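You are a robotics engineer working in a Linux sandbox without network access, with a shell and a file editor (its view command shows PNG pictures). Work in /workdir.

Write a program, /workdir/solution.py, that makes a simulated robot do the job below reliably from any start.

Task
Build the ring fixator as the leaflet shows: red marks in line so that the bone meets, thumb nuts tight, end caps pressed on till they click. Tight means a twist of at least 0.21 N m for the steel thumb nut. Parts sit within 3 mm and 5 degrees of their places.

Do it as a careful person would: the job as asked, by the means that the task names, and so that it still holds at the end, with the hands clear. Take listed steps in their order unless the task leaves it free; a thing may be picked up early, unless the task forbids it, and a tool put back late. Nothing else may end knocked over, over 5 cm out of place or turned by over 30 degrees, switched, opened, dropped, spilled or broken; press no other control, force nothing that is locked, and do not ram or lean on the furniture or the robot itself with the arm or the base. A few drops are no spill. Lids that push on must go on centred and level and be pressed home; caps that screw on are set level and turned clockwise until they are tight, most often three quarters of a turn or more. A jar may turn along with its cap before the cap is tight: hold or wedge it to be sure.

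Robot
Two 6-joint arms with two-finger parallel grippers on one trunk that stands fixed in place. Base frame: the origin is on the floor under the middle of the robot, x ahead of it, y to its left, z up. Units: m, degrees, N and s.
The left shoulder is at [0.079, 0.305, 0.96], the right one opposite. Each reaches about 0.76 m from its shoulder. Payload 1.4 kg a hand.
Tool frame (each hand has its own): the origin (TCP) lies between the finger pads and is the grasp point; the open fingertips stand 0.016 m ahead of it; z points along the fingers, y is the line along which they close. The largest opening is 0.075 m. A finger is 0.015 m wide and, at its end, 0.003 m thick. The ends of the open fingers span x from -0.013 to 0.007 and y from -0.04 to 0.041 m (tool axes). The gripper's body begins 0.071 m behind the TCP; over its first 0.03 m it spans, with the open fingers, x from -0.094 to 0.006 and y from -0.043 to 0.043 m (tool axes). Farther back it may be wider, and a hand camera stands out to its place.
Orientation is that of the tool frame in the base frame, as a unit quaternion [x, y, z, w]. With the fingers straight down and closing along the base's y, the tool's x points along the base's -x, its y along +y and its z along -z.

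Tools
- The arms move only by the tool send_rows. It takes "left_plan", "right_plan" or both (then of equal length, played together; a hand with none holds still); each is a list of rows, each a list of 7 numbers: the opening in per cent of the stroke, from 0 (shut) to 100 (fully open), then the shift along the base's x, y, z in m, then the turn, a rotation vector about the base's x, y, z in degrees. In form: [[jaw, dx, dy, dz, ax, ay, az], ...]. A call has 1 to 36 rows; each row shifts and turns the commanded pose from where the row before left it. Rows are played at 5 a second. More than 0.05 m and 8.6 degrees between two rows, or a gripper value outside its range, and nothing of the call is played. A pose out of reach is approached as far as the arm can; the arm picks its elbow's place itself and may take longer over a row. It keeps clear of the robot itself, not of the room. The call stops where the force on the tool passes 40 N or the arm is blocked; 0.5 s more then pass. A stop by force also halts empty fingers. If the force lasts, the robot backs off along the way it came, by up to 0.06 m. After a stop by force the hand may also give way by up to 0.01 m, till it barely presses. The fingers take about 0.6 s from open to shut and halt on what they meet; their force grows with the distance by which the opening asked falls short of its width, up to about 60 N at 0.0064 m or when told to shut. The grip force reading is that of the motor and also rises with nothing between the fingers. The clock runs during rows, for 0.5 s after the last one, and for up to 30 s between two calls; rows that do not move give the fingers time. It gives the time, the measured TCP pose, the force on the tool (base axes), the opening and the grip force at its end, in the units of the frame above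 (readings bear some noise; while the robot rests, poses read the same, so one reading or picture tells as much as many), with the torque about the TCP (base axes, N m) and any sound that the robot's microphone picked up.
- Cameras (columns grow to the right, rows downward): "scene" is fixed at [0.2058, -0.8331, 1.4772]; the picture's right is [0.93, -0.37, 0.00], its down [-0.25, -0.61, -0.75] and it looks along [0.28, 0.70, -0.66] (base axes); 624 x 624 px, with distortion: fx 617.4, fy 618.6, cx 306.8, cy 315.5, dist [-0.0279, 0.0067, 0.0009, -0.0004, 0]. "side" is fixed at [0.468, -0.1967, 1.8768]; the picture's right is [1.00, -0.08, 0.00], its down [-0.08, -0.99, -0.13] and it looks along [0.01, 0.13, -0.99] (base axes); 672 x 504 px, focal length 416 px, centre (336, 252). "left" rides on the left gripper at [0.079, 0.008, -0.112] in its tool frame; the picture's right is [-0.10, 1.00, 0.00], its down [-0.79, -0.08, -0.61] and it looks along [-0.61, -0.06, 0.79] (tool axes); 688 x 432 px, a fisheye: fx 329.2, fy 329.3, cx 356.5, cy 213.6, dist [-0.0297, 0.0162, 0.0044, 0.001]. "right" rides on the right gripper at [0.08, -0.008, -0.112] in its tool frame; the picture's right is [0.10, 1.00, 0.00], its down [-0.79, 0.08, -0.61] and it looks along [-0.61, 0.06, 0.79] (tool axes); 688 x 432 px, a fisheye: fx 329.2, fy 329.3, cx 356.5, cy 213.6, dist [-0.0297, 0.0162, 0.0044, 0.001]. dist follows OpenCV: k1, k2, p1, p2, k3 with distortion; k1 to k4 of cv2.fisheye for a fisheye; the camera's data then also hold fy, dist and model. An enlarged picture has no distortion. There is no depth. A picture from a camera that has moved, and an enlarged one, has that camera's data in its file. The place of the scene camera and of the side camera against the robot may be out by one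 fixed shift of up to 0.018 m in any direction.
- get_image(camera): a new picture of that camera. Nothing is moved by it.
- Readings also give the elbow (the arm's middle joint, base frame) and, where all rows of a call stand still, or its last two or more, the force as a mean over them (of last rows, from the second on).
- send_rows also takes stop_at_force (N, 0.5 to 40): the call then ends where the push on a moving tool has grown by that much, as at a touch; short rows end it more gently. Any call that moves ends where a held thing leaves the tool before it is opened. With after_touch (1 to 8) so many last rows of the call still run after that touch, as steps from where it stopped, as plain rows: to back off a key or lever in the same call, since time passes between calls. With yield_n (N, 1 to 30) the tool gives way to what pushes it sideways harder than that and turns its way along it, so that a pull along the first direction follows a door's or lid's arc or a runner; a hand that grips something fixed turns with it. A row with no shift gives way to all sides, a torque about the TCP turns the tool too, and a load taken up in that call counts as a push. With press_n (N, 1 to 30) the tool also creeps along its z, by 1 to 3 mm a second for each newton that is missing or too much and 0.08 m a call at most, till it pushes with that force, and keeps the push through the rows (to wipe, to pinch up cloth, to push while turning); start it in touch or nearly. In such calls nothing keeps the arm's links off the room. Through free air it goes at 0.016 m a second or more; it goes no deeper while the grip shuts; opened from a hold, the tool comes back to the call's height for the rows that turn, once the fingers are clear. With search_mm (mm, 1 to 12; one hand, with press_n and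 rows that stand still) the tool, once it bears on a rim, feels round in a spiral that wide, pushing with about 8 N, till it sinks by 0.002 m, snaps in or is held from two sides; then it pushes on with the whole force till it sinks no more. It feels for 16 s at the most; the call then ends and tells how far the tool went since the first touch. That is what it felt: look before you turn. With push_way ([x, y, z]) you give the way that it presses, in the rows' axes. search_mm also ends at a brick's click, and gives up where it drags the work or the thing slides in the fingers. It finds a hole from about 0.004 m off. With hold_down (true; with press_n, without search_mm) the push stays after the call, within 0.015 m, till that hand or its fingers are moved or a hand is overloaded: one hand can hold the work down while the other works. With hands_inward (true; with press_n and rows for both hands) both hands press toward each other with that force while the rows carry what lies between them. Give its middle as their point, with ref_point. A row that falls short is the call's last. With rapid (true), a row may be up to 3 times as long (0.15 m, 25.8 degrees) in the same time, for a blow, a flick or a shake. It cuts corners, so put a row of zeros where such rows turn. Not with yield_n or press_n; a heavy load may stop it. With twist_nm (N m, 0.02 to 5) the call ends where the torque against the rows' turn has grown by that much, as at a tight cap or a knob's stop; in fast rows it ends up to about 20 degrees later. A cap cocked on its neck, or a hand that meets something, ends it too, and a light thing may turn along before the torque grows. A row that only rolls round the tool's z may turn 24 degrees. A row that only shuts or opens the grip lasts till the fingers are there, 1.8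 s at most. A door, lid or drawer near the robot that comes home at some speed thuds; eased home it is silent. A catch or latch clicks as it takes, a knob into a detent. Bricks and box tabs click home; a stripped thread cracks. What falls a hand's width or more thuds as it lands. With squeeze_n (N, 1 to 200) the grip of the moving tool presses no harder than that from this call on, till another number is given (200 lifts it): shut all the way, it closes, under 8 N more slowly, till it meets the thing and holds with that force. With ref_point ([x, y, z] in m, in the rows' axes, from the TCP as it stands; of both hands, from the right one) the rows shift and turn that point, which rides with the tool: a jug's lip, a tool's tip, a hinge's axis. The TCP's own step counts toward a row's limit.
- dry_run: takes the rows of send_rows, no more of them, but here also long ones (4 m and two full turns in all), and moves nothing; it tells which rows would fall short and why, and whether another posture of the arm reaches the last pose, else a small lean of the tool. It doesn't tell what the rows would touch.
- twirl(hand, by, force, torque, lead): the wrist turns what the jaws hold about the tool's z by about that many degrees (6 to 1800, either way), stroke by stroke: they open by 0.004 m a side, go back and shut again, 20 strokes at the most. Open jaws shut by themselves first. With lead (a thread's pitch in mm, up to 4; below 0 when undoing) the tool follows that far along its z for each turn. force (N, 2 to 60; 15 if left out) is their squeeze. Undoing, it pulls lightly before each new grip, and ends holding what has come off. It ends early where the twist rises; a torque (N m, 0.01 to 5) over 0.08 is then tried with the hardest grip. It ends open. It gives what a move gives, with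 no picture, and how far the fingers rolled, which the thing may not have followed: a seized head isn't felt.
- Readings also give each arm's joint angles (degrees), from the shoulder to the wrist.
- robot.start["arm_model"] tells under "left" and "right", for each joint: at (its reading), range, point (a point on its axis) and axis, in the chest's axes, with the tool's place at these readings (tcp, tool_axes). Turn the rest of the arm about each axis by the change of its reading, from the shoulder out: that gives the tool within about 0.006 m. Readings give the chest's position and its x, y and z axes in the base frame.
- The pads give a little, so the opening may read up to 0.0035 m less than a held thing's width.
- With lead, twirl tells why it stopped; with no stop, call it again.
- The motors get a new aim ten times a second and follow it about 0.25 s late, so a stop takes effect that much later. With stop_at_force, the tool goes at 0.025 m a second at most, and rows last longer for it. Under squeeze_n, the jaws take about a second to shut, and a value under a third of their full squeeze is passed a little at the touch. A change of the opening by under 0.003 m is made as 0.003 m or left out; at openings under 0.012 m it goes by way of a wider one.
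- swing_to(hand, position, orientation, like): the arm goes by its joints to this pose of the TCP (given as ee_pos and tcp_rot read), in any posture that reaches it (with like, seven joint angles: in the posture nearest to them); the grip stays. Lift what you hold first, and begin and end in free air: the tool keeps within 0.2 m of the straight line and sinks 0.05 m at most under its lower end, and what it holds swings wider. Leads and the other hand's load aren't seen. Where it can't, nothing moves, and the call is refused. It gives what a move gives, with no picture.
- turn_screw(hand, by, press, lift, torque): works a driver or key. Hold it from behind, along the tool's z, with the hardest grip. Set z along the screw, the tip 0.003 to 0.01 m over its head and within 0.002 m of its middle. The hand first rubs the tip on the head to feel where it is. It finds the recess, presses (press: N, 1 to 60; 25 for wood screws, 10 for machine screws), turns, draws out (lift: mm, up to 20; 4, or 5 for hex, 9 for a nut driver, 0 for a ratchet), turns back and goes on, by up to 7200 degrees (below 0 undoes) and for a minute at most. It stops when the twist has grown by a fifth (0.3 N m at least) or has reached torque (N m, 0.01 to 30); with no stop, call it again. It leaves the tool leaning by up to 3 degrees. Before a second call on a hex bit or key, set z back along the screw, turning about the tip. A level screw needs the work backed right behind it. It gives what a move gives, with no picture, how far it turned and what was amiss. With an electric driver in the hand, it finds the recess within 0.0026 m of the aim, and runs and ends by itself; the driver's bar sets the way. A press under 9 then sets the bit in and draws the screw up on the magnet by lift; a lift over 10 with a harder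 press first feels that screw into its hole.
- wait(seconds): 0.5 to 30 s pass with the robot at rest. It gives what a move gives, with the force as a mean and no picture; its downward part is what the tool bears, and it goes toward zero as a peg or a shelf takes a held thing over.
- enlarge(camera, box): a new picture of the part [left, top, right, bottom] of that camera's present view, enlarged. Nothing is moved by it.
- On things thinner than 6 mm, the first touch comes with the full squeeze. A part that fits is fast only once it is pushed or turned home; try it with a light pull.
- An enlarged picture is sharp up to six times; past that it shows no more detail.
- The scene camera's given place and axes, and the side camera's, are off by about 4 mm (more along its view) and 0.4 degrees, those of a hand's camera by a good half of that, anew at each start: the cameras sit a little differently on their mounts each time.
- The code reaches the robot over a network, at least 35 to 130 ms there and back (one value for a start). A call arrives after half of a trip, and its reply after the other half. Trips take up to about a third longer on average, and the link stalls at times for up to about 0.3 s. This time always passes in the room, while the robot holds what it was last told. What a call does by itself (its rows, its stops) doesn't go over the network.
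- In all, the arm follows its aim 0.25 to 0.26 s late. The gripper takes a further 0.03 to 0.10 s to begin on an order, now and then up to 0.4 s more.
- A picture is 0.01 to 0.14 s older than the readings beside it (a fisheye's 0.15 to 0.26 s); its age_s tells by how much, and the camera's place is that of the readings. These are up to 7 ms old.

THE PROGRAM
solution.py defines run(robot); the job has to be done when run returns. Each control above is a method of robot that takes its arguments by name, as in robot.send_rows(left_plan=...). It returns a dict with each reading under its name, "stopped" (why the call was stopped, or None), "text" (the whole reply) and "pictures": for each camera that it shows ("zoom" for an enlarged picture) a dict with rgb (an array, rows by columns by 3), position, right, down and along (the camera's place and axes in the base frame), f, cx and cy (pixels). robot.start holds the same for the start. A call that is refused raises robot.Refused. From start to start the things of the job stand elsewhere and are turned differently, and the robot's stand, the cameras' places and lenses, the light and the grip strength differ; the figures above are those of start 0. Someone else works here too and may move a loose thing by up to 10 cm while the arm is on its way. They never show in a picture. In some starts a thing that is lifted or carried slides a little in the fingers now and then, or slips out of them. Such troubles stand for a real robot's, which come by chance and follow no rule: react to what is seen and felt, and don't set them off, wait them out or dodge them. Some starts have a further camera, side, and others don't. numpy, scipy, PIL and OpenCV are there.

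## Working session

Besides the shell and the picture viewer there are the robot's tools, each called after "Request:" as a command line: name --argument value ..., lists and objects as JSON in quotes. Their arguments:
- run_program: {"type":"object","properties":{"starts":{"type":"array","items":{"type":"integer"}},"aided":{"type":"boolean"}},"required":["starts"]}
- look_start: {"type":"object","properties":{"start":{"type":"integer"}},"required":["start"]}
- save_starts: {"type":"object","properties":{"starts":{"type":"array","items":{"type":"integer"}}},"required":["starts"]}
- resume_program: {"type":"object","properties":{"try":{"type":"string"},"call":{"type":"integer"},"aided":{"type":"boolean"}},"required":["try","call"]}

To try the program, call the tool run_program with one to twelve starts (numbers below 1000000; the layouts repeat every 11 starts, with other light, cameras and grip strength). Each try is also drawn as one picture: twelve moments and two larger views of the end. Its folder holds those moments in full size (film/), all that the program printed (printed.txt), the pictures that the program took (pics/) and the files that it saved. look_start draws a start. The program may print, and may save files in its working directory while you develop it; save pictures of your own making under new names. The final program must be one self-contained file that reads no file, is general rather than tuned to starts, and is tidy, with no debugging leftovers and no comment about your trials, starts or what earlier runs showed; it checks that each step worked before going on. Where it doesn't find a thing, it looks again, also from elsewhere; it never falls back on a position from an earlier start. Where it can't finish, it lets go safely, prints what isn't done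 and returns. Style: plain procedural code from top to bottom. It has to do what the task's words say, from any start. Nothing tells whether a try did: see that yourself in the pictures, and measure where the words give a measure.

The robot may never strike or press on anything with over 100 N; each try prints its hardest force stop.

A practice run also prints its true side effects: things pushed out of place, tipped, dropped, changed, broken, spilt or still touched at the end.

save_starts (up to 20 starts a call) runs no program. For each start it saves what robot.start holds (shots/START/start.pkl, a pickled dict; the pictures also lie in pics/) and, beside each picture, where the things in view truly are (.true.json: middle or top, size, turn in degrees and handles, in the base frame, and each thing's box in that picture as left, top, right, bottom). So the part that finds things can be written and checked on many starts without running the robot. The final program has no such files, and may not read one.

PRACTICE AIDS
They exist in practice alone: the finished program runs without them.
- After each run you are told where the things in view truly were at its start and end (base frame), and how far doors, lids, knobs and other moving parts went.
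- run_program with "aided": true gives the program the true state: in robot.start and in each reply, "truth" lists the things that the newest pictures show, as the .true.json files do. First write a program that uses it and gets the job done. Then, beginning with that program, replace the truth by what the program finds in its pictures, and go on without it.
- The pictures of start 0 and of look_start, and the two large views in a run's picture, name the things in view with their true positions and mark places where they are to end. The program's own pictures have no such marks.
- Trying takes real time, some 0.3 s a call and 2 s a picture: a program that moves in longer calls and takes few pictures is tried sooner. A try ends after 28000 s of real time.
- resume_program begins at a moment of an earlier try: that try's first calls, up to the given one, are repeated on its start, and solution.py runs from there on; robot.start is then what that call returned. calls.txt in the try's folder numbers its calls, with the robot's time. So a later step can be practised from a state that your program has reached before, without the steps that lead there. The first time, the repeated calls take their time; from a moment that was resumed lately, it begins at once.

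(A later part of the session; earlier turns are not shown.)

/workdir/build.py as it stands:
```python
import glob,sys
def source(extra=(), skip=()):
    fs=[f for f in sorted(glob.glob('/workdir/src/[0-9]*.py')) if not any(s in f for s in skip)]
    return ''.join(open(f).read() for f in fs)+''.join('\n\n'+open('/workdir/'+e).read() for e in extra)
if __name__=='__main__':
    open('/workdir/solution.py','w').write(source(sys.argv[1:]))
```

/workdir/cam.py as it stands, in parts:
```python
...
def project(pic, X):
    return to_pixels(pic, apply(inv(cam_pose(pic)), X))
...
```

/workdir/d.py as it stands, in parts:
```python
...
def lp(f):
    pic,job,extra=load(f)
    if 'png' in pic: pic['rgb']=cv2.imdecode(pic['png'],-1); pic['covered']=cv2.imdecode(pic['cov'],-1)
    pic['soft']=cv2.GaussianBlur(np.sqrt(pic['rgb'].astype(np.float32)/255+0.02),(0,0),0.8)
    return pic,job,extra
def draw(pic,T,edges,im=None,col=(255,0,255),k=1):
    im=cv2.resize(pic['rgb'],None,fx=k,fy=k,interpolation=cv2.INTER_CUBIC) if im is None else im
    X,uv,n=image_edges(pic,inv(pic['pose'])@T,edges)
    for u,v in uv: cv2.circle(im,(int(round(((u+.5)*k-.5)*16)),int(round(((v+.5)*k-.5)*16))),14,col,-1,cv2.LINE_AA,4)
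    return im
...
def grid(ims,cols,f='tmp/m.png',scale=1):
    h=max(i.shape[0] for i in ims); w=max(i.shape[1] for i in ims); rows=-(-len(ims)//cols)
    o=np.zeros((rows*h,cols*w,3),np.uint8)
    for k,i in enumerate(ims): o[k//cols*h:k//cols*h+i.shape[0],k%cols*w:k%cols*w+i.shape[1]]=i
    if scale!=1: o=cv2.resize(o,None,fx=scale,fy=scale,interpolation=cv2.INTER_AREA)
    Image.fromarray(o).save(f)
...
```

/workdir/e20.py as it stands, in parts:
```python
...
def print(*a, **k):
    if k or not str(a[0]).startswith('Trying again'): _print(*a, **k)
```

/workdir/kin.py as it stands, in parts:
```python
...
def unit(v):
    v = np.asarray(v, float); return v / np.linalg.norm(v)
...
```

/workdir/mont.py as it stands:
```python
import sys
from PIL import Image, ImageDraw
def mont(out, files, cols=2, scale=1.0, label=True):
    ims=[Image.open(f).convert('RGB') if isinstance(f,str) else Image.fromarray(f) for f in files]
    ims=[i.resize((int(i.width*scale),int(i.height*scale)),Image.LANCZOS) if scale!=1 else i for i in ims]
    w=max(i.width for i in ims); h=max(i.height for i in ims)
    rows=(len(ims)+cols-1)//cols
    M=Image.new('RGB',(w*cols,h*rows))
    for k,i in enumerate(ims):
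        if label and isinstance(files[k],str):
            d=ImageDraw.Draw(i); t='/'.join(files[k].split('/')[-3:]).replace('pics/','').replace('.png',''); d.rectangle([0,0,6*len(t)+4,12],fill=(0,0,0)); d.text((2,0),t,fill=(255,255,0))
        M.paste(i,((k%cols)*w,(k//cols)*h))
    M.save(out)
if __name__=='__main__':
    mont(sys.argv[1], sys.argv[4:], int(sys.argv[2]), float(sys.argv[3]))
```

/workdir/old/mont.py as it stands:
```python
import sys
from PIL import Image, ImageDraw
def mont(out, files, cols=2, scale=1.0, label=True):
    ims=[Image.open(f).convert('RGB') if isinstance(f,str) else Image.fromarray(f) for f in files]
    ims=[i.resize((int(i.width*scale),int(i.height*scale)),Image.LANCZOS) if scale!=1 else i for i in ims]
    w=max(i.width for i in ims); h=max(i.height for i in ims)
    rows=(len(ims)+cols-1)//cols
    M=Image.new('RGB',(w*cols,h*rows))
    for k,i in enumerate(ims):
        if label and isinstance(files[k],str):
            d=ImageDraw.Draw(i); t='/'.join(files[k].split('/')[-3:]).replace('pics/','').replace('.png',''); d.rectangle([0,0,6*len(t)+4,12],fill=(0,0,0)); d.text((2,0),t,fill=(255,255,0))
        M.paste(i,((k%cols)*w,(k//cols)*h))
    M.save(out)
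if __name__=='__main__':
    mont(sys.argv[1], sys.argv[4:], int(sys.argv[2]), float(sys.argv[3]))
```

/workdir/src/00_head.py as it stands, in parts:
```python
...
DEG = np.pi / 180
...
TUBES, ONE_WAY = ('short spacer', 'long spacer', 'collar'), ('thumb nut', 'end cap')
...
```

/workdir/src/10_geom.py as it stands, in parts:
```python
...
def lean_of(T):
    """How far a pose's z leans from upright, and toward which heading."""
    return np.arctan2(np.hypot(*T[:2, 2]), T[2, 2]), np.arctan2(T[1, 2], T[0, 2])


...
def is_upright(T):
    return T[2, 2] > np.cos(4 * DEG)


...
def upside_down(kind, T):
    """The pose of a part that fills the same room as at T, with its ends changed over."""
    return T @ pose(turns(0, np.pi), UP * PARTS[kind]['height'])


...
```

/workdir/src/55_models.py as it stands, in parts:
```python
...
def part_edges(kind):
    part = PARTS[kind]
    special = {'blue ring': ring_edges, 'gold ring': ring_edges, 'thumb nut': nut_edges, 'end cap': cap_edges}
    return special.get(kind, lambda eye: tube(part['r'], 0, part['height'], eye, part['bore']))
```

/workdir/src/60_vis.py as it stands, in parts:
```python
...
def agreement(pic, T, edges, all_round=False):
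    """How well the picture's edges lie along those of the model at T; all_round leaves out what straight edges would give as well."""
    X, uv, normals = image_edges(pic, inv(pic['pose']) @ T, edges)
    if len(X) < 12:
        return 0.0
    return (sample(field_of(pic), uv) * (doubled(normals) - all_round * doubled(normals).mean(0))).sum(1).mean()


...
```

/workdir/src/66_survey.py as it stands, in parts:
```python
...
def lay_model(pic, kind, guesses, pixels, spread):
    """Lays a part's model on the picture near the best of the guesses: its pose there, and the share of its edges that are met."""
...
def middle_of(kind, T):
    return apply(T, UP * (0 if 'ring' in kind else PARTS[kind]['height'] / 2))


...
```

```bash
cd /workdir && awk -F'[][ ]' '$2>=219 && $2<=285' runs/044_start125/trace.txt | cut -c1-210 | head -80
```

```text
[221 868s] spot [0.3    0.0619 0.7563] [('thumb nut', 0.89)]
[221 868s] surveyed True [('short spacer', [0.511, 0.311, 0.744]), ('long spacer', [0.491, 0.26, 0.744]), ('long spacer', [0.387, 0.299, 0.744]), ('collar', [0.418, -0.369, 0.744]), ('thumb nut', [0.531, -0.412
[221 868s] pick thumb nut left [ 0.3357 -0.0192  0.7443] tilt/pick/place/drop/cost [ 45. -99. -27.   0.   0.]
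[223 875s]  locate 0.97 [ 4.9 -3.8 -7.3] colour 1.00
[229 886s]  locate 0.91 [-1.  -0.6  0.1] colour 1.00
[231 888s]  picked F [ 0.   0.4 -1. ] Tq [-0.02  0.01  0.03] op 26.9
[231 888s] READY thumb nut real 2680
[231 888s] DROP at row 9 of 19
[232 893s] HEARD: thud
[232 893s] !! Mishap in play: the part has slipped out of the fingers
[232 893s] >> recover
[232 893s] >> empty_hands
[235 896s] >> look_again
[238 907s] spot [ 0.3357 -0.0192  0.7563] [('thumb nut', 0.72)]
[240 912s] spot [ 0.3357 -0.0192  0.7563] [('thumb nut', 0.74)]
[240 912s] surveyed True [('short spacer', [0.511, 0.311, 0.744]), ('long spacer', [0.491, 0.26, 0.744]), ('long spacer', [0.387, 0.299, 0.744]), ('collar', [0.418, -0.369, 0.744]), ('thumb nut', [0.531, -0.412
[240 912s] >> way_to_stand None
[240 912s] >> way_to_clear thumb nut left lean 180 tilt 145 pick 51 place -90 drop 0 cost -4.4 goal [ 0.4   -0.193  0.754] lean 100
[240 912s] pick thumb nut left [ 0.3258 -0.0399  0.7593] tilt/pick/place/drop/cost [145.  51. -90.   0.  -4.]
[243 931s]  locate 0.78 [  6.6  -2.  -25.9] colour 1.00
[243 931s] !! Mishap in grasp: the thumb nut has been shifted
[243 931s] >> recover
[243 931s] >> empty_hands
[243 931s] >> look_again
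[246 943s] spot [ 0.3258 -0.0399  0.7563] [('thumb nut', 0.74)]
[248 948s] spot [ 0.3258 -0.0399  0.7563] [('thumb nut', 0.76)]
[248 948s] surveyed True [('short spacer', [0.511, 0.311, 0.744]), ('long spacer', [0.491, 0.26, 0.744]), ('long spacer', [0.387, 0.299, 0.744]), ('collar', [0.418, -0.369, 0.744]), ('thumb nut', [0.531, -0.412
[248 948s] pick thumb nut right [ 0.3324 -0.0419  0.7363] tilt/pick/place/drop/cost [45. 99.  3.  0.  0.]
[250 955s]  locate 0.86 [-0.   2.4 14.7] colour 0.92
[250 955s] !! Mishap in grasp: the thumb nut has been shifted
[250 955s] >> recover
[250 955s] >> empty_hands
[250 955s] >> look_again
[252 960s] spot [ 0.3324 -0.0419  0.7563] []
[254 965s] spot [ 0.3324 -0.0419  0.7563] [('thumb nut', 0.79)]
[254 965s] surveyed True [('short spacer', [0.511, 0.311, 0.744]), ('long spacer', [0.491, 0.26, 0.744]), ('long spacer', [0.387, 0.299, 0.744]), ('collar', [0.418, -0.369, 0.744]), ('thumb nut', [0.531, -0.412
[254 965s] >> way_to_stand None
[254 965s] >> way_to_clear thumb nut right lean 180 tilt 145 pick -36 place 90 drop 0 cost -3.6 goal [ 0.4   -0.247  0.754] lean 100
[254 965s] pick thumb nut right [ 0.3324 -0.0395  0.7514] tilt/pick/place/drop/cost [145. -36.  90.   0.  -4.]
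[256 976s]  locate 0.7 [ -2.   -0.3 -18.2] colour 1.00
[256 976s] !! Mishap in grasp: the thumb nut has been shifted
[256 976s] >> recover
[256 976s] >> empty_hands
[256 976s] >> look_again
[258 982s] spot [ 0.3324 -0.0395  0.7563] []
[260 986s] spot [ 0.3324 -0.0395  0.7563] [('thumb nut', 0.76)]
[260 986s] surveyed True [('short spacer', [0.511, 0.311, 0.744]), ('long spacer', [0.491, 0.26, 0.744]), ('long spacer', [0.387, 0.299, 0.744]), ('collar', [0.418, -0.369, 0.744]), ('thumb nut', [0.531, -0.412
[260 986s] pick thumb nut left [ 0.3304 -0.0398  0.7363] tilt/pick/place/drop/cost [ 50. -99.   0.   0.   1.]
[263 1000s]  locate 0.91 [ 2.4 -1.1 16. ] colour 0.67
[263 1000s] !! Mishap in grasp: the thumb nut has been shifted
[263 1000s] >> recover
[263 1000s] >> empty_hands
[263 1000s] >> look_again
[266 1012s] spot [ 0.3304 -0.0398  0.7563] []
[268 1017s] spot [ 0.3304 -0.0398  0.7563] [('collar', 0.75)]
[268 1017s] surveyed True [('short spacer', [0.511, 0.311, 0.744]), ('long spacer', [0.491, 0.26, 0.744]), ('long spacer', [0.387, 0.299, 0.744]), ('collar', [0.418, -0.369, 0.744]), ('thumb nut', [0.531, -0.41
[268 1017s] >> way_to_stand None
[268 1017s] >> way_to_clear thumb nut right lean 180 tilt 145 pick -63 place 90 drop 0 cost -3.6 goal [ 0.4   -0.247  0.754] lean 100
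[268 1017s] pick thumb nut right [ 0.3328 -0.041   0.7523] tilt/pick/place/drop/cost [145. -63.  90.   0.  -4.]
[270 1030s]  locate 0.73 [ -0.2   2.  -19.6] colour 1.00
[270 1030s] !! Mishap in grasp: the thumb nut has been shifted
[270 1030s] >> recover
[270 1030s] >> empty_hands
[270 1030s] >> look_again
[272 1035s] spot [ 0.3328 -0.041   0.7563] []
[274 1040s] spot [ 0.3328 -0.041   0.7563] [('thumb nut', 0.73)]
[274 1040s] surveyed True [('short spacer', [0.511, 0.311, 0.744]), ('long spacer', [0.491, 0.26, 0.744]), ('long spacer', [0.387, 0.299, 0.744]), ('collar', [0.418, -0.369, 0.744]), ('thumb nut', [0.531, -0.41
[274 1040s] pick thumb nut right [ 0.3325 -0.039   0.7363] tilt/pick/place/drop/cost [45. 99.  3.  0.  4.]
[276 1048s]  locate 0.86 [-0.1 -0.6 14.8] colour 0.92
[276 1048s] !! Mishap in grasp: the thumb nut has been shifted
[276 1048s] >> recover
[276 1048s] >> empty_hands
[276 1048s] >> look_again
[278 1052s] spot [ 0.3325 -0.039   0.7563] [('thumb nut', 0.76)]
[280 1057s] spot [ 0.3325 -0.039   0.7563] [('thumb nut', 0.73)]
[280 1057s] surveyed True [('short spacer', [0.511, 0.311, 0.744]), ('long spacer', [0.491, 0.26, 0.744]), ('long spacer', [0.387, 0.299, 0.744]), ('collar', [0.418, -0.369, 0.744]), ('thumb nut', [0.531, -0.41
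[280 1057s] >> way_to_stand None
[280 1057s] >> way_to_clear thumb nut left lean 180 tilt 145 pick 51 place -90 drop 0 cost -0.5 goal [ 0.4   -0.193  0.754] lean 100
[280 1057s] pick thumb nut left [ 0.3324 -0.0396  0.7514] tilt/pick/place/drop/cost [145.  51. -90.   0.  -0.]
[283 1077s]  locate 0.84 [ -0.3  -2.1 -17.7] colour 1.00
```

```bash
cd /workdir && cat src/10_geom.py | sed -n 50,107p; cat src/55_models.py
```

```text
def lean_of(T):
    """How far a pose's z leans from upright, and toward which heading."""
    return np.arctan2(np.hypot(*T[:2, 2]), T[2, 2]), np.arctan2(T[1, 2], T[0, 2])


def leaning(p, lean, toward):
    return pose(rotv(polar(lean, toward + np.pi / 2)), p)


def is_upright(T):
    return T[2, 2] > np.cos(4 * DEG)


def is_plumb(T):
    """Upright or upside down."""
    return abs(T[2, 2]) > np.cos(4 * DEG)


def upside_down(kind, T):
    """The pose of a part that fills the same room as at T, with its ends changed over."""
    return T @ pose(turns(0, np.pi), UP * PARTS[kind]['height'])


def on_side(kind, middle, toward, lean=np.pi / 2):
    return leaning(middle, lean, toward) @ upright(-UP * PARTS[kind]['height'] / 2)


def apart(A, B):
    return np.hypot(*(A[:2, 3] - B[:2, 3]))


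def wrap(a):
    return (a + np.pi) % (2 * np.pi) - np.pi


def polar(r, a, z=0.0):
    return np.stack(np.broadcast_arrays(r * np.cos(a), r * np.sin(a), z), -1)


def turns(axis, a):
    """Rotation matrices about one of the three axes, for an angle or an array of angles."""
    a = np.asarray(a, float)
    R = np.zeros(a.shape + (3, 3))
    i, j = (axis + 1) % 3, (axis + 2) % 3
    R[..., axis, axis] = 1
    R[..., i, i] = R[..., j, j] = np.cos(a)
    R[..., j, i] = np.sin(a)
    R[..., i, j] = -np.sin(a)
    return R


def grip_pose(p, heading, tilt):
    """The tool's pose with its pads' grip point at p, the fingers swung by tilt from straight down toward heading."""
    R = turns(2, heading) @ turns(1, np.pi - tilt)
    T = np.zeros(R.shape[:-2] + (4, 4))
    T[..., :3, :3], T[..., :3, 3], T[..., 3, 3] = R, p - R @ GRIP_POINT, 1
    return T


# ---------------------------------------------------------------- the parts' edges

def circle(r, z, n, centre=np.zeros(3), eye=None, side=1, least=0.0):
    """With an eye, only the arc whose outer (side 1) or inner (side -1) wall faces it."""
    a = (np.arange(n) + 0.5) * 2 * np.pi / n
    X = centre + polar(r, a, z)
    keep = slice(None) if eye is None else side * ((eye - X) * polar(1, a)).sum(1) > least * np.linalg.norm(eye - X, axis=1)
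    return X[keep], polar(1, a + np.pi / 2)[keep]


def segment(a, b, n):
    a, b = np.asarray(a, float), np.asarray(b, float)
    return a + ((np.arange(n) + 0.5) / n)[:, None] * (b - a), np.tile(unit(b - a), (n, 1))


def join(parts):
    return np.vstack([p[0] for p in parts]), np.vstack([p[1] for p in parts])


def raised(edges, p):
    def model(eye):
        X, along = edges(eye - p)
        return X + p, along
    return model


def combined(models, bone):
    """Several models as one, less what the bone (its radius and top) hides."""
    def model(eye):
        X, along = join([(np.zeros((0, 3)),) * 2] + [edges(eye) for edges in models])
        d = eye - X
        nearest = X + d * np.clip(-(X * d)[:, :2].sum(1) / (d * d)[:, :2].sum(1), 0, 1)[:, None]
        keep = (np.hypot(*nearest[:, :2].T) > bone[0]) | (nearest[:, 2] > bone[1])
        return X[keep], along[keep]
    return model


def flanks(r, z0, z1, n, eye, centre=np.zeros(3)):
    d = eye - centre
    toward, aside = np.arctan2(d[1], d[0]), np.arccos(min(r / np.hypot(d[0], d[1]), 1))
    return join([segment(centre + polar(r, a, z0), centre + polar(r, a, z1), n) for a in (toward - aside, toward + aside)])


def tube(r, z0, z1, eye, bore):
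    parts = [flanks(r, z0, z1, max(6, int((z1 - z0) / 0.0012)), eye)]
    for z, beyond in ((z0, z0 - eye[2]), (z1, eye[2] - z1)):
        parts.append(circle(r, z, 40, eye=None if beyond > 0 else eye))
        if beyond > 0.1 * np.linalg.norm(eye):
            parts.append(circle(bore, z, 20))
    return join(parts)


def ring_edges(eye, z=RING_T):
    """z: the height of the ring's upper face."""
    parts = []
    for r, side in ((0.07, 1), (0.0499, -1)):
        parts += [circle(r, z, 120), circle(r, z - RING_T, 120, eye=eye, side=side, least=0.2)]
    for a in range(15, 360, 15):
        if a % 90 and a not in (30, 150, 210, 330):
            parts.append(circle(0.0037 if a % 120 == 0 else 0.00172, z, 8, polar(0.06, a * DEG)))
    parts += [segment([-0.051, y, z], [-0.069, y, z], 10) for y in (-0.007, 0.007)]
    return join(parts)


def rod_edges(eye, rod, above=BASE_RING_Z):
    parts = [flanks(ROD_R, above, ROD_TOP - 0.001, max(6, int((ROD_TOP - above) / 0.003)), eye, rod),
             circle(0.002, ROD_TOP, 12, rod, None if eye[2] > ROD_TOP else eye)]
    if above < THREAD_Z:
        parts.append(circle(ROD_R, THREAD_Z, 16, rod, eye))
    return join(parts)


def base_edges(eye):
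    corners = np.array([[1, 1, 1], [-1, 1, 1], [-1, -1, 1], [1, -1, 1]]) * [0.0838, 0.0892, 0.0115]
    return join([ring_edges(eye, BASE_RING_Z)] + [segment(corners[i], corners[i - 1], 20) for i in range(4)]
                + [rod_edges(eye, rod) for rod in RODS])


def post_edges(eye):
    """The tops of the two posts of a ring's stand."""
    corners = np.array([[1, 1, 0], [-1, 1, 0], [-1, -1, 0], [1, -1, 0]]) * [POST_LENGTH / 2, POST_WIDTH / 2, 0]
    return join([segment(corners[i] + [0, y, 0], corners[i - 1] + [0, y, 0], 6 + 18 * (i % 2)) for i in range(4) for y in (-POST_OUT, POST_OUT)])


def knurl(r, z, eye=None):
    """The zigzag round a thumb nut; with an eye, only its near side."""
    corners = polar(r * np.where(np.arange(49) % 2, 0.946, 1), np.arange(49) * np.pi / 24, z)
    sides = np.diff(corners, axis=0)
    X, along = join([(corners[:-1] + k * sides, sides / np.linalg.norm(sides[0])) for k in (0.25, 0.75)])
    keep = slice(None) if eye is None else X @ unit(eye * [1, 1, 0]) > 0.3 * r
    return X[keep], along[keep]


def unhidden(edges, eye, r, z0, z1):
    """Those of the edges that a cylinder does not hide."""
    X, along = edges
    rays = X + np.arange(0.001, 0.03, 0.001)[:, None, None] * unit(eye)
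    keep = ~((np.hypot(rays[..., 0], rays[..., 1]) < r) & (rays[..., 2] > z0) & (rays[..., 2] < z1)).any(0)
    return X[keep], along[keep]


def nut_edges(eye):
    toward, aside = np.arctan2(eye[1], eye[0]), np.arccos(min(0.014 / np.hypot(eye[0], eye[1]), 1))
    teeth = [np.round((toward + side * aside) / TOOTH) * TOOTH for side in (-1, 1)]
    parts = [knurl(0.014, 0.0055, eye), knurl(0.014, 0.0145, eye)] + [segment(polar(0.014, a, 0.0055), polar(0.014, a, 0.0145), 12) for a in teeth]
    if eye[2] > 0.015 + 0.06 * np.linalg.norm(eye):
        return join(parts + [knurl(0.0135, 0.015), circle(0.00316, 0.015, 40)])
    if eye[2] < -0.1 * np.linalg.norm(eye):
        # The far half of the boss's rim does not show against the nut's own face.
        rim, along = circle(0.0078, 0, 60)
        shows = (rim @ eye > 0) | (np.hypot(*(rim + (eye - rim) * 0.005 / eye[2])[:, :2].T) > 0.0135)
        return join(parts + [unhidden(knurl(0.0135, 0.005), eye, 0.0078, 0, 0.005), flanks(0.0078, 0, 0.005, 8, eye),
                             (rim[shows], along[shows]), circle(0.0078, 0.005, 60, eye=eye), circle(0.0043, 0, 36)])
    return join(parts + [tube(0.0078, 0, 0.005, eye * [1, 1, 0] + UP * min(eye[2], 0.005), 0.0043)])


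def cap_edges(eye):
    below = -eye[2] / np.linalg.norm(eye)
    parts = [flanks(0.007, 0, 0.013, 14, eye), circle(0.007, 0, 40, eye=None if below > 0 else eye),
             circle(0.007, 0.013, 40, eye=eye, least=min(below, 0)), circle(0.004, 0.016, 24, eye=None if eye[2] > 0.016 else eye, least=below)]
    return join(parts + [circle(0.003, 0, 16)] * int(below > 0.1))


def part_edges(kind):
    part = PARTS[kind]
    special = {'blue ring': ring_edges, 'gold ring': ring_edges, 'thumb nut': nut_edges, 'end cap': cap_edges}
    return special.get(kind, lambda eye: tube(part['r'], 0, part['height'], eye, part['bore']))
```

```bash
cd /workdir && cat > t121.py <<'E'
from d import *
import sys
run=sys.argv[1]; ns=sys.argv[2:]
ims=[]
for n in ns:
    f=glob.glob('runs/%s/p_%04d_*.pkl'%(run,int(n)))[0]
    pic,job,ex=lp(f)
    if 'T' in ex:
        T=ex['T']; kind=ex.get('kind','thumb nut'); c=project(pic,middle_of(kind,T)[None])[0]; last=middle_of(kind,T)
    else:
        c=project(pic,last[None])[0]; T=None
    d=np.linalg.norm(last-pic['pose'][:3,3]); h=int(pic['f']*0.028/d)
    k=150/h
    im=cv2.resize(pic['rgb'],None,fx=k,fy=k,interpolation=cv2.INTER_CUBIC)
    raw=im.copy()
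    if T is not None: im=draw(pic,T,part_edges(kind),im,k=k)
    def crop(im):
        p=cv2.copyMakeBorder(im,400,400,400,400,cv2.BORDER_CONSTANT); u,v=(c*k).astype(int)+400
        return p[v-150:v+150,u-150:u+150].copy()
    a,b=crop(raw),crop(im)
    steep=np.arcsin((pic['pose'][2,3]-last[2])/d)/DEG
    cv2.putText(a,'%s st%.0f %s'%(n,steep,'' if T is None else 'l%.0f %.2f'%(lean_of(T)[0]/DEG,ex['share'])),(2,14),0,0.5,(255,255,0),1)
    ims+=[a]+([b] if T is not None else [])
grid(ims,6)
E
python3 t121.py 044_start125 243 246 248 250 254 256 263 270 276 283 260 268
```

```text
(no output)
```

View /workdir/tmp/m.png

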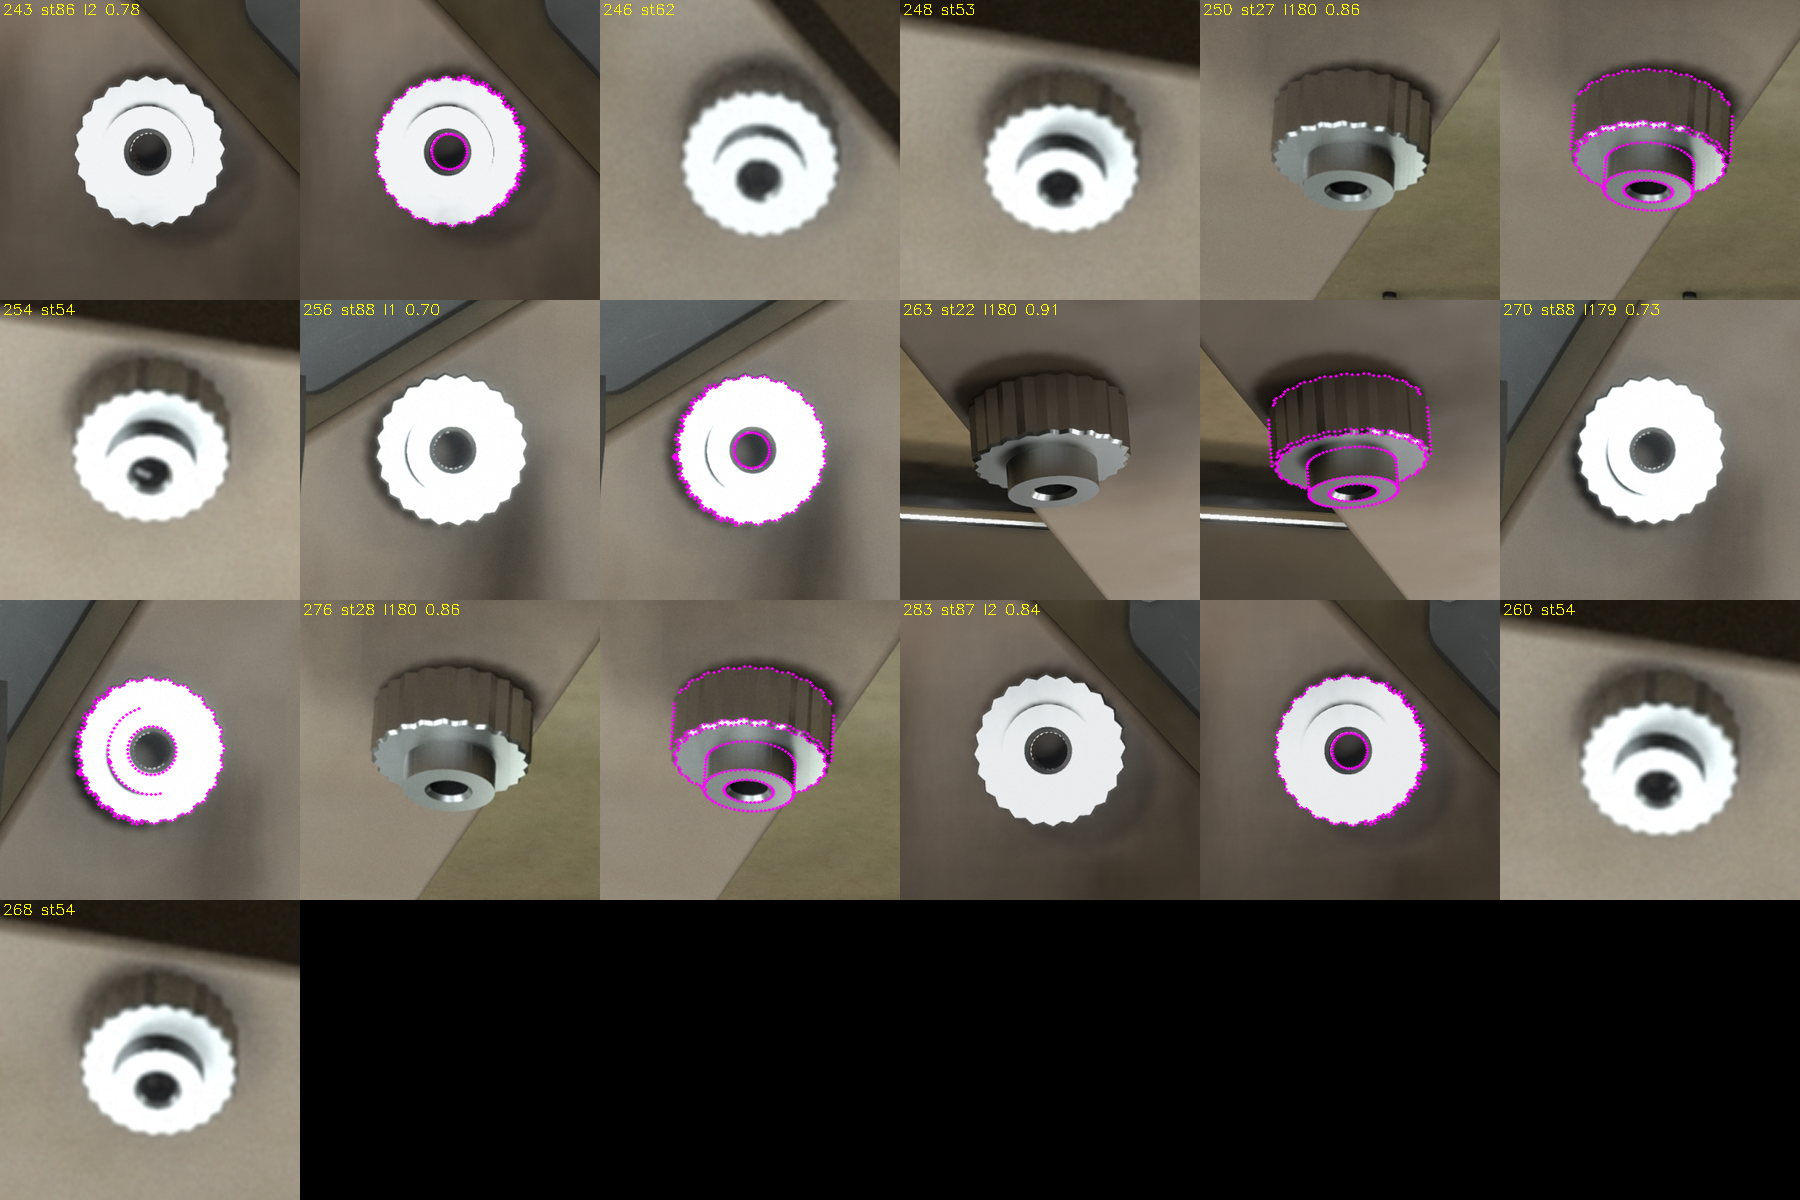

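```bash
cd /workdir && grep -h -B2 "has been shifted" runs/044_start127/trace.txt runs/044_start132/trace.txt runs/044_start12[689]/trace.txt runs/044_start13[0134]/trace.txt | grep -v "^--" | grep -v shifted | cut -c1-150
```

```text
[137 241s] pick thumb nut right [ 0.5001 -0.0888  0.7611] tilt/pick/place/drop/cost [150. -66.  90.   0.  -3.]
[139 255s]  locate 0.78 [  5.5   3.8 -28.2] colour 1.00
[143 267s] pick thumb nut left [ 0.5056 -0.085   0.7381] tilt/pick/place/drop/cost [ 35. -39.  -6.   0.  -2.]
[146 282s]  locate 0.88 [ 0.7  1.1 17. ] colour 0.92
[201 393s] pick thumb nut right [ 0.3799 -0.1922  0.7641] tilt/pick/place/drop/cost [145. -81.  60.   0.  -4.]
[203 406s]  locate 0.73 [  4.3   4.3 -25.1] colour 1.00
[207 416s] pick thumb nut right [ 0.3842 -0.1879  0.7411] tilt/pick/place/drop/cost [ 50.  81. -33.   0.   0.]
[209 425s]  locate 0.89 [ 0.9 -2.3 16.5] colour 0.75
[213 435s] pick thumb nut right [ 0.3851 -0.1902  0.7576] tilt/pick/place/drop/cost [145. 108.  60.   0.  -2.]
[215 450s]  locate 0.74 [ -1.5   0.3 -18.9] colour 1.00
[219 461s] pick thumb nut right [ 0.3836 -0.1899  0.7411] tilt/pick/place/drop/cost [ 50. -54. -33.   0.   1.]
[221 468s]  locate 0.91 [ 1.   0.7 15.7] colour 0.83
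[232 503s]  unsettled [-1.5  0.6 -0.1] [ 0.11  0.2  -0.07  0.01 -0.33  0.12]
[233 503s]  locate 0.88 [  0.7  -0.4 -20.3] colour 1.00
[237 513s] pick thumb nut right [ 0.3846 -0.1876  0.7411] tilt/pick/place/drop/cost [ 50.  54. -33.   0.   1.]
[239 521s]  locate 0.91 [-0.1 -1.1 16.6] colour 0.75
[243 531s] pick thumb nut right [ 0.3846 -0.1888  0.7577] tilt/pick/place/drop/cost [145. 108.  60.   0.   2.]
[245 546s]  locate 0.75 [ -0.9  -1.  -18.9] colour 1.00
[249 557s] pick thumb nut right [ 0.3836 -0.1898  0.7411] tilt/pick/place/drop/cost [ 50.  81. -33.   0.   4.]
[251 566s]  locate 0.89 [ 0.9  0.8 16.4] colour 0.83
[192 393s] pick thumb nut left [ 0.4523 -0.074   0.7476] tilt/pick/place/drop/cost [ 35. -54.  27.   0.  -2.]
[195 408s]  locate 0.99 [ 2.8  3.8 -6.4] colour 0.67
```

```bash
cd /workdir && cat > t122.py <<'E'
from d import *
for f in sorted(glob.glob('runs/044_*/p_*_locate.pkl')):
    pic,job,ex=lp(f); kind=ex['kind']
    if kind not in ONE_WAY or ex['share']<0.5: continue
    T=ex['T']
    if is_upright(T) and ex['share']>0.9: continue
    ray=unit(pic['pose'][:3,3]-middle_of(kind,T))
    def merit(f): return f[1]+2*agreement(pic,f[0],part_edges(kind))
    a=lay_model(pic,kind,[T],30,0.005); b=lay_model(pic,kind,[upside_down(kind,T)],30,0.005)
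    print(f[14:17],f[-15:-11],kind,'lean %.0f'%(lean_of(T)[0]/DEG),'view %.0f'%(np.arccos(T[:3,2]@ray)/DEG),'%.2f %.2f | %.2f %.2f'%(a[1],merit(a),b[1],merit(b)))
E
python3 t122.py
```

```text
125 0243 thumb nut lean 2 view 2 0.83 2.12 | 0.71 2.06
125 0250 thumb nut lean 180 view 117 0.85 2.26 | 0.77 1.84
125 0256 thumb nut lean 1 view 1 0.70 2.12 | 0.70 1.99
125 0263 thumb nut lean 180 view 112 0.91 2.31 | 0.46 1.05
125 0270 thumb nut lean 179 view 179 0.75 2.05 | 0.71 2.14
125 0276 thumb nut lean 180 view 118 0.85 2.28 | 0.58 1.24
125 0283 thumb nut lean 2 view 1 0.78 2.09 | 0.64 1.99
125 0291 thumb nut lean 180 view 112 0.88 2.31 | 0.39 0.89
125 0298 thumb nut lean 179 view 179 0.72 2.03 | 0.67 2.14
125 0305 thumb nut lean 180 view 112 0.91 2.38 | 0.78 1.81
126 0165 thumb nut lean 180 view 116 0.88 2.17 | 0.81 1.84
126 0168 thumb nut lean 180 view 99 0.82 2.21 | 0.27 0.59
126 0186 thumb nut lean 90 view 87 0.82 2.13 | 0.46 0.87
126 0189 thumb nut lean 90 view 96 0.84 2.07 | 0.32 0.45
127 0139 thumb nut lean 1 view 3 0.77 2.49 | 0.76 2.31
127 0146 thumb nut lean 179 view 127 0.89 2.36 | 0.77 1.85
127 0154 thumb nut lean 179 view 119 0.89 2.19 | 0.31 0.76
127 0157 thumb nut lean 179 view 106 0.78 2.28 | 0.26 0.57
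127 0176 thumb nut lean 90 view 86 0.86 1.87 | 0.46 0.56
127 0179 thumb nut lean 90 view 95 0.81 2.03 | 0.29 0.27
127 0193 thumb nut lean 180 view 122 0.88 2.04 | 0.76 1.58
127 0196 thumb nut lean 180 view 106 0.82 2.34 | 0.34 0.70
127 0211 thumb nut lean 90 view 86 0.92 2.06 | 0.37 0.76
127 0214 thumb nut lean 90 view 95 0.83 2.07 | 0.39 0.70
128 0142 thumb nut lean 14 view 70 0.90 2.20 | 0.36 0.78
128 0145 thumb nut lean 14 view 82 0.94 2.49 | 0.37 0.77
128 0175 thumb nut lean 14 view 69 0.90 2.28 | 0.27 0.50
128 0181 thumb nut lean 14 view 82 0.97 2.27 | 0.38 0.67
128 0193 thumb nut lean 13 view 68 0.94 2.30 | 0.30 0.51
128 0198 thumb nut lean 13 view 82 0.95 2.41 | 0.38 0.83
132 0167 thumb nut lean 180 view 119 0.94 2.36 | 0.75 1.69
132 0171 thumb nut lean 180 view 103 0.83 2.20 | 0.26 0.65
132 0185 thumb nut lean 91 view 88 0.76 2.07 | 0.40 0.50
132 0188 thumb nut lean 90 view 96 0.85 2.08 | 0.26 0.08
132 0203 thumb nut lean 179 view 177 0.75 2.21 | 0.69 2.47
132 0209 thumb nut lean 180 view 114 0.88 2.32 | 0.44 0.87
132 0215 thumb nut lean 1 view 1 0.73 2.12 | 0.73 2.04
132 0221 thumb nut lean 180 view 113 0.91 2.46 | 0.47 0.92
132 0227 thumb nut lean 179 view 178 0.70 2.00 | 0.67 2.11
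132 0233 thumb nut lean 2 view 2 0.85 2.19 | 0.79 2.06
132 0239 thumb nut lean 180 view 113 0.91 2.32 | 0.31 0.75
132 0245 thumb nut lean 1 view 1 0.75 2.13 | 0.70 2.01
132 0251 thumb nut lean 180 view 113 0.90 2.34 | 0.50 1.09
132 0259 thumb nut lean 180 view 120 0.88 2.44 | 0.76 1.88
132 0264 thumb nut lean 180 view 104 0.83 2.41 | 0.21 0.64
132 0280 thumb nut lean 91 view 88 0.89 2.14 | 0.50 0.68
132 0284 thumb nut lean 90 view 95 0.86 2.02 | 0.33 0.33
133 0275 end cap lean 87 view 18 0.99 2.83 | 0.85 2.55
133 0278 end cap lean 86 view 4 0.90 2.64 | 0.82 2.36
```

```bash
cd /workdir && awk -F'[][ ]' '$2>=120 && $2<=215' runs/044_start128/trace.txt | grep -v surveyed | cut -c1-170 | head -90; python3 t121.py 044_start128 142 145 175 181 193 198
```

```text
[120 200s] STEP thumb nut
[120 200s] pick thumb nut right [ 0.5562 -0.4521  0.75  ] tilt/pick/place/drop/cost [ 35. -75.  24.   0.  -2.]
[122 205s]  locate 0.99 [-1.   1.   1.4] colour 0.67
[128 216s]  locate 0.96 [-0.1 -0.9  0.3] colour 0.83
[130 219s]  picked F [-2.2 -0.5  0.4] Tq [ 0.01  0.   -0.02] op 26.6
[130 219s] READY thumb nut real 304
[130 219s] DROP at row 6 of 22
[131 224s] HEARD: thud
[131 224s] !! Mishap in play: the part has slipped out of the fingers
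[131 224s] >> recover
[131 224s] >> empty_hands
[134 227s] >> look_again
[136 231s] spot [ 0.5562 -0.4521  0.762 ] [('end cap', 0.98), ('end cap', 0.96), ('thumb nut', 0.95), ('thumb nut', 0.9), ('collar', 0.84), ('collar', 0.82), ('collar', 0
[136 231s] fallen thumb nut [(0.69, [0.565, -0.414, 0.755], [14.0, -53.0]), (0.61, [0.573, -0.418, 0.762], [84.0, 165.0])]
[136 231s] fallen end cap []
[138 263s] spot [ 0.5562 -0.4521  0.762 ] [('end cap', 0.96), ('end cap', 0.96), ('thumb nut', 0.93), ('collar', 0.92), ('thumb nut', 0.9), ('collar', 0.87), ('collar', 0
[138 263s] fallen end cap []
[140 275s] spot [ 0.5562 -0.4521  0.762 ] [('end cap', 0.97), ('end cap', 0.97), ('thumb nut', 0.96), ('end cap', 0.95), ('thumb nut', 0.92), ('collar', 0.85), ('collar',
[140 275s] pick thumb nut right [ 0.564  -0.4127  0.7478] tilt/pick/place/drop/cost [ 50. -54. -24.   0.  -2.]
[142 283s]  locate 0.9 [-4.6 -0.3  5.3] colour 1.00
[145 288s]  locate 0.94 [0.  0.  0.1] colour 1.00
[147 291s]  picked F [ 0.8 -0.5 -0.7] Tq [-0.01 -0.01  0.01] op 26.6
[147 291s] READY thumb nut real 461
[147 291s] DROP at row 4 of 19
[148 296s] HEARD: thud
[148 296s] !! Mishap in play: the part has slipped out of the fingers
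[148 296s] >> recover
[148 296s] >> empty_hands
[151 299s] >> look_again
[153 302s] spot [ 0.564  -0.4127  0.762 ] [('end cap', 0.96), ('end cap', 0.96), ('thumb nut', 0.94), ('end cap', 0.92), ('thumb nut', 0.92), ('collar', 0.88), ('collar',
[153 302s] fallen thumb nut [(0.59, [0.57, -0.413, 0.762], [84.0, 164.0])]
[155 328s] spot [ 0.564  -0.4127  0.762 ] [('thumb nut', 0.98), ('end cap', 0.97), ('end cap', 0.96), ('thumb nut', 0.92), ('collar', 0.9), ('collar', 0.84), ('collar', 0
[155 328s] >> way_to_stand thumb nut right lean 84 tilt -35 pick -15 place 66 drop 0 cost -1.3 goal [ 0.36  -0.48   0.742] lean 0
[155 328s] pick thumb nut right [ 0.577  -0.4154  0.7609] tilt/pick/place/drop/cost [-35. -15.  66.   0.  -1.]
[157 340s] !! Unseen in locate: the thumb nut is not where it was
[157 340s]  locate 0.45 [0. 0. 0.] colour 1.00
[157 340s] >> recover
[157 340s] >> empty_hands
[157 340s] >> look_again
[159 344s] spot [ 0.577  -0.4154  0.762 ] [('end cap', 0.98), ('end cap', 0.97), ('end cap', 0.97), ('thumb nut', 0.93), ('thumb nut', 0.88), ('collar', 0.86), ('collar',
[159 344s] fallen thumb nut [(0.59, [0.568, -0.414, 0.762], [80.0, 166.0])]
[161 368s] spot [ 0.577  -0.4154  0.762 ] [('end cap', 0.98), ('end cap', 0.97), ('thumb nut', 0.97), ('end cap', 0.96), ('collar', 0.93), ('thumb nut', 0.92), ('collar',
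[161 368s] >> way_to_stand thumb nut right lean 80 tilt -35 pick -15 place 66 drop 0 cost 2.0 goal [ 0.36  -0.48   0.742] lean 0
[161 368s] pick thumb nut right [ 0.5756 -0.4158  0.7603] tilt/pick/place/drop/cost [-35. -15.  66.   0.   2.]
[163 378s] !! Unseen in locate: the thumb nut is not where it was
[163 378s]  locate 0.37 [0. 0. 0.] colour 1.00
[163 378s] >> recover
[163 378s] >> empty_hands
[163 378s] >> look_again
[165 382s] spot [ 0.5756 -0.4158  0.762 ] [('end cap', 0.97), ('end cap', 0.96), ('end cap', 0.95), ('thumb nut', 0.92), ('thumb nut', 0.88), ('collar', 0.84), ('collar',
[165 382s] fallen thumb nut [(0.58, [0.569, -0.415, 0.762], [81.0, 165.0])]
[167 406s] spot [ 0.5756 -0.4158  0.762 ] [('end cap', 0.96), ('end cap', 0.96), ('end cap', 0.96), ('thumb nut', 0.96), ('thumb nut', 0.94), ('collar', 0.89), ('collar',
[167 406s] >> way_to_stand thumb nut right lean 81 tilt -35 pick -15 place 66 drop 0 cost 6.2 goal [ 0.36  -0.48   0.742] lean 0
[167 406s] pick thumb nut right [ 0.5761 -0.4167  0.7605] tilt/pick/place/drop/cost [-35. -15.  66.   0.   6.]
[169 417s] !! Unseen in locate: the thumb nut is not where it was
[169 417s]  locate 0.42 [0. 0. 0.] colour 1.00
[169 417s] >> recover
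[169 417s] >> empty_hands
[169 417s] >> look_again
[171 421s] spot [ 0.5761 -0.4167  0.762 ] [('end cap', 0.97), ('end cap', 0.96), ('end cap', 0.96), ('thumb nut', 0.94), ('thumb nut', 0.93), ('collar', 0.88), ('collar',
[171 421s] fallen thumb nut [(0.58, [0.568, -0.414, 0.762], [79.0, 168.0])]
[173 445s] spot [ 0.5761 -0.4167  0.762 ] [('end cap', 0.97), ('end cap', 0.97), ('thumb nut', 0.95), ('end cap', 0.95), ('collar', 0.92), ('thumb nut', 0.91), ('collar',
[173 445s] fallen thumb nut [(0.72, [0.559, -0.414, 0.755], [15.0, -19.0])]
[173 445s] pick thumb nut right [ 0.5576 -0.4132  0.7479] tilt/pick/place/drop/cost [ 50. -18.  57.   0.  10.]
[175 465s]  locate 0.9 [-3.   2.   5.4] colour 1.00
[181 476s]  locate 0.97 [0.3 1.2 0.1] colour 1.00
[183 479s]  picked F [ 1.7 -0.5 -1.8] Tq [0.   0.01 0.  ] op 26.4
[183 479s] READY thumb nut real 1044
[183 479s] DROP at row 1 of 20
[184 484s] !! Mishap in play: the part has slipped out of the fingers
[184 484s] >> recover
[184 484s] >> empty_hands
[187 487s] >> look_again
[189 490s] spot [ 0.5576 -0.4132  0.762 ] [('end cap', 0.96), ('end cap', 0.95), ('end cap', 0.94), ('thumb nut', 0.92), ('thumb nut', 0.89), ('collar', 0.86), ('collar',
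[189 490s] fallen thumb nut [(0.68, [0.552, -0.412, 0.755], [16.0, -70.0])]
[191 517s] spot [ 0.5576 -0.4132  0.762 ] [('thumb nut', 0.98), ('end cap', 0.95), ('end cap', 0.95), ('collar', 0.91), ('collar', 0.86), ('collar', 0.86), ('thumb nut', 
[191 517s] pick thumb nut right [ 0.5514 -0.4104  0.7479] tilt/pick/place/drop/cost [ 50. -69.  84.   0.  -2.]
[193 523s]  locate 0.93 [-3.5  1.5  5. ] colour 1.00
[198 532s]  locate 0.95 [-0.3 -1.3  0.1] colour 1.00
[200 534s]  picked F [-0.2 -0.4 -1. ] Tq [-0.03 -0.01  0.  ] op 26.6
[200 534s] READY thumb nut real 1165
[202 541s]  hold 0.99 [-1.3  1.2 -0.1] mm [-0.2 -0.   0.1] deg op 26.6
[206 547s]  hold 0.99 [ 0.1 -0.2 -0.1] mm [ 0.   0.  -0.2] deg op 26.6
[207 547s]  frame 0.85 [ 0.3 -0.2 -3.4]
[207 547s]  lined up [0.3 0.3 6.5] mm [ 0.5 -0.4 -0.4] deg
[209 551s]  hole True rubs 1 [  0.6  -1.7 -12.7]
[213 556s]  slid [  0.7  -1.5 -21.1] of 23.0 F [0.9 1.3 2.5] Tq [-0.01  0.14  0.03] op 26.6
```

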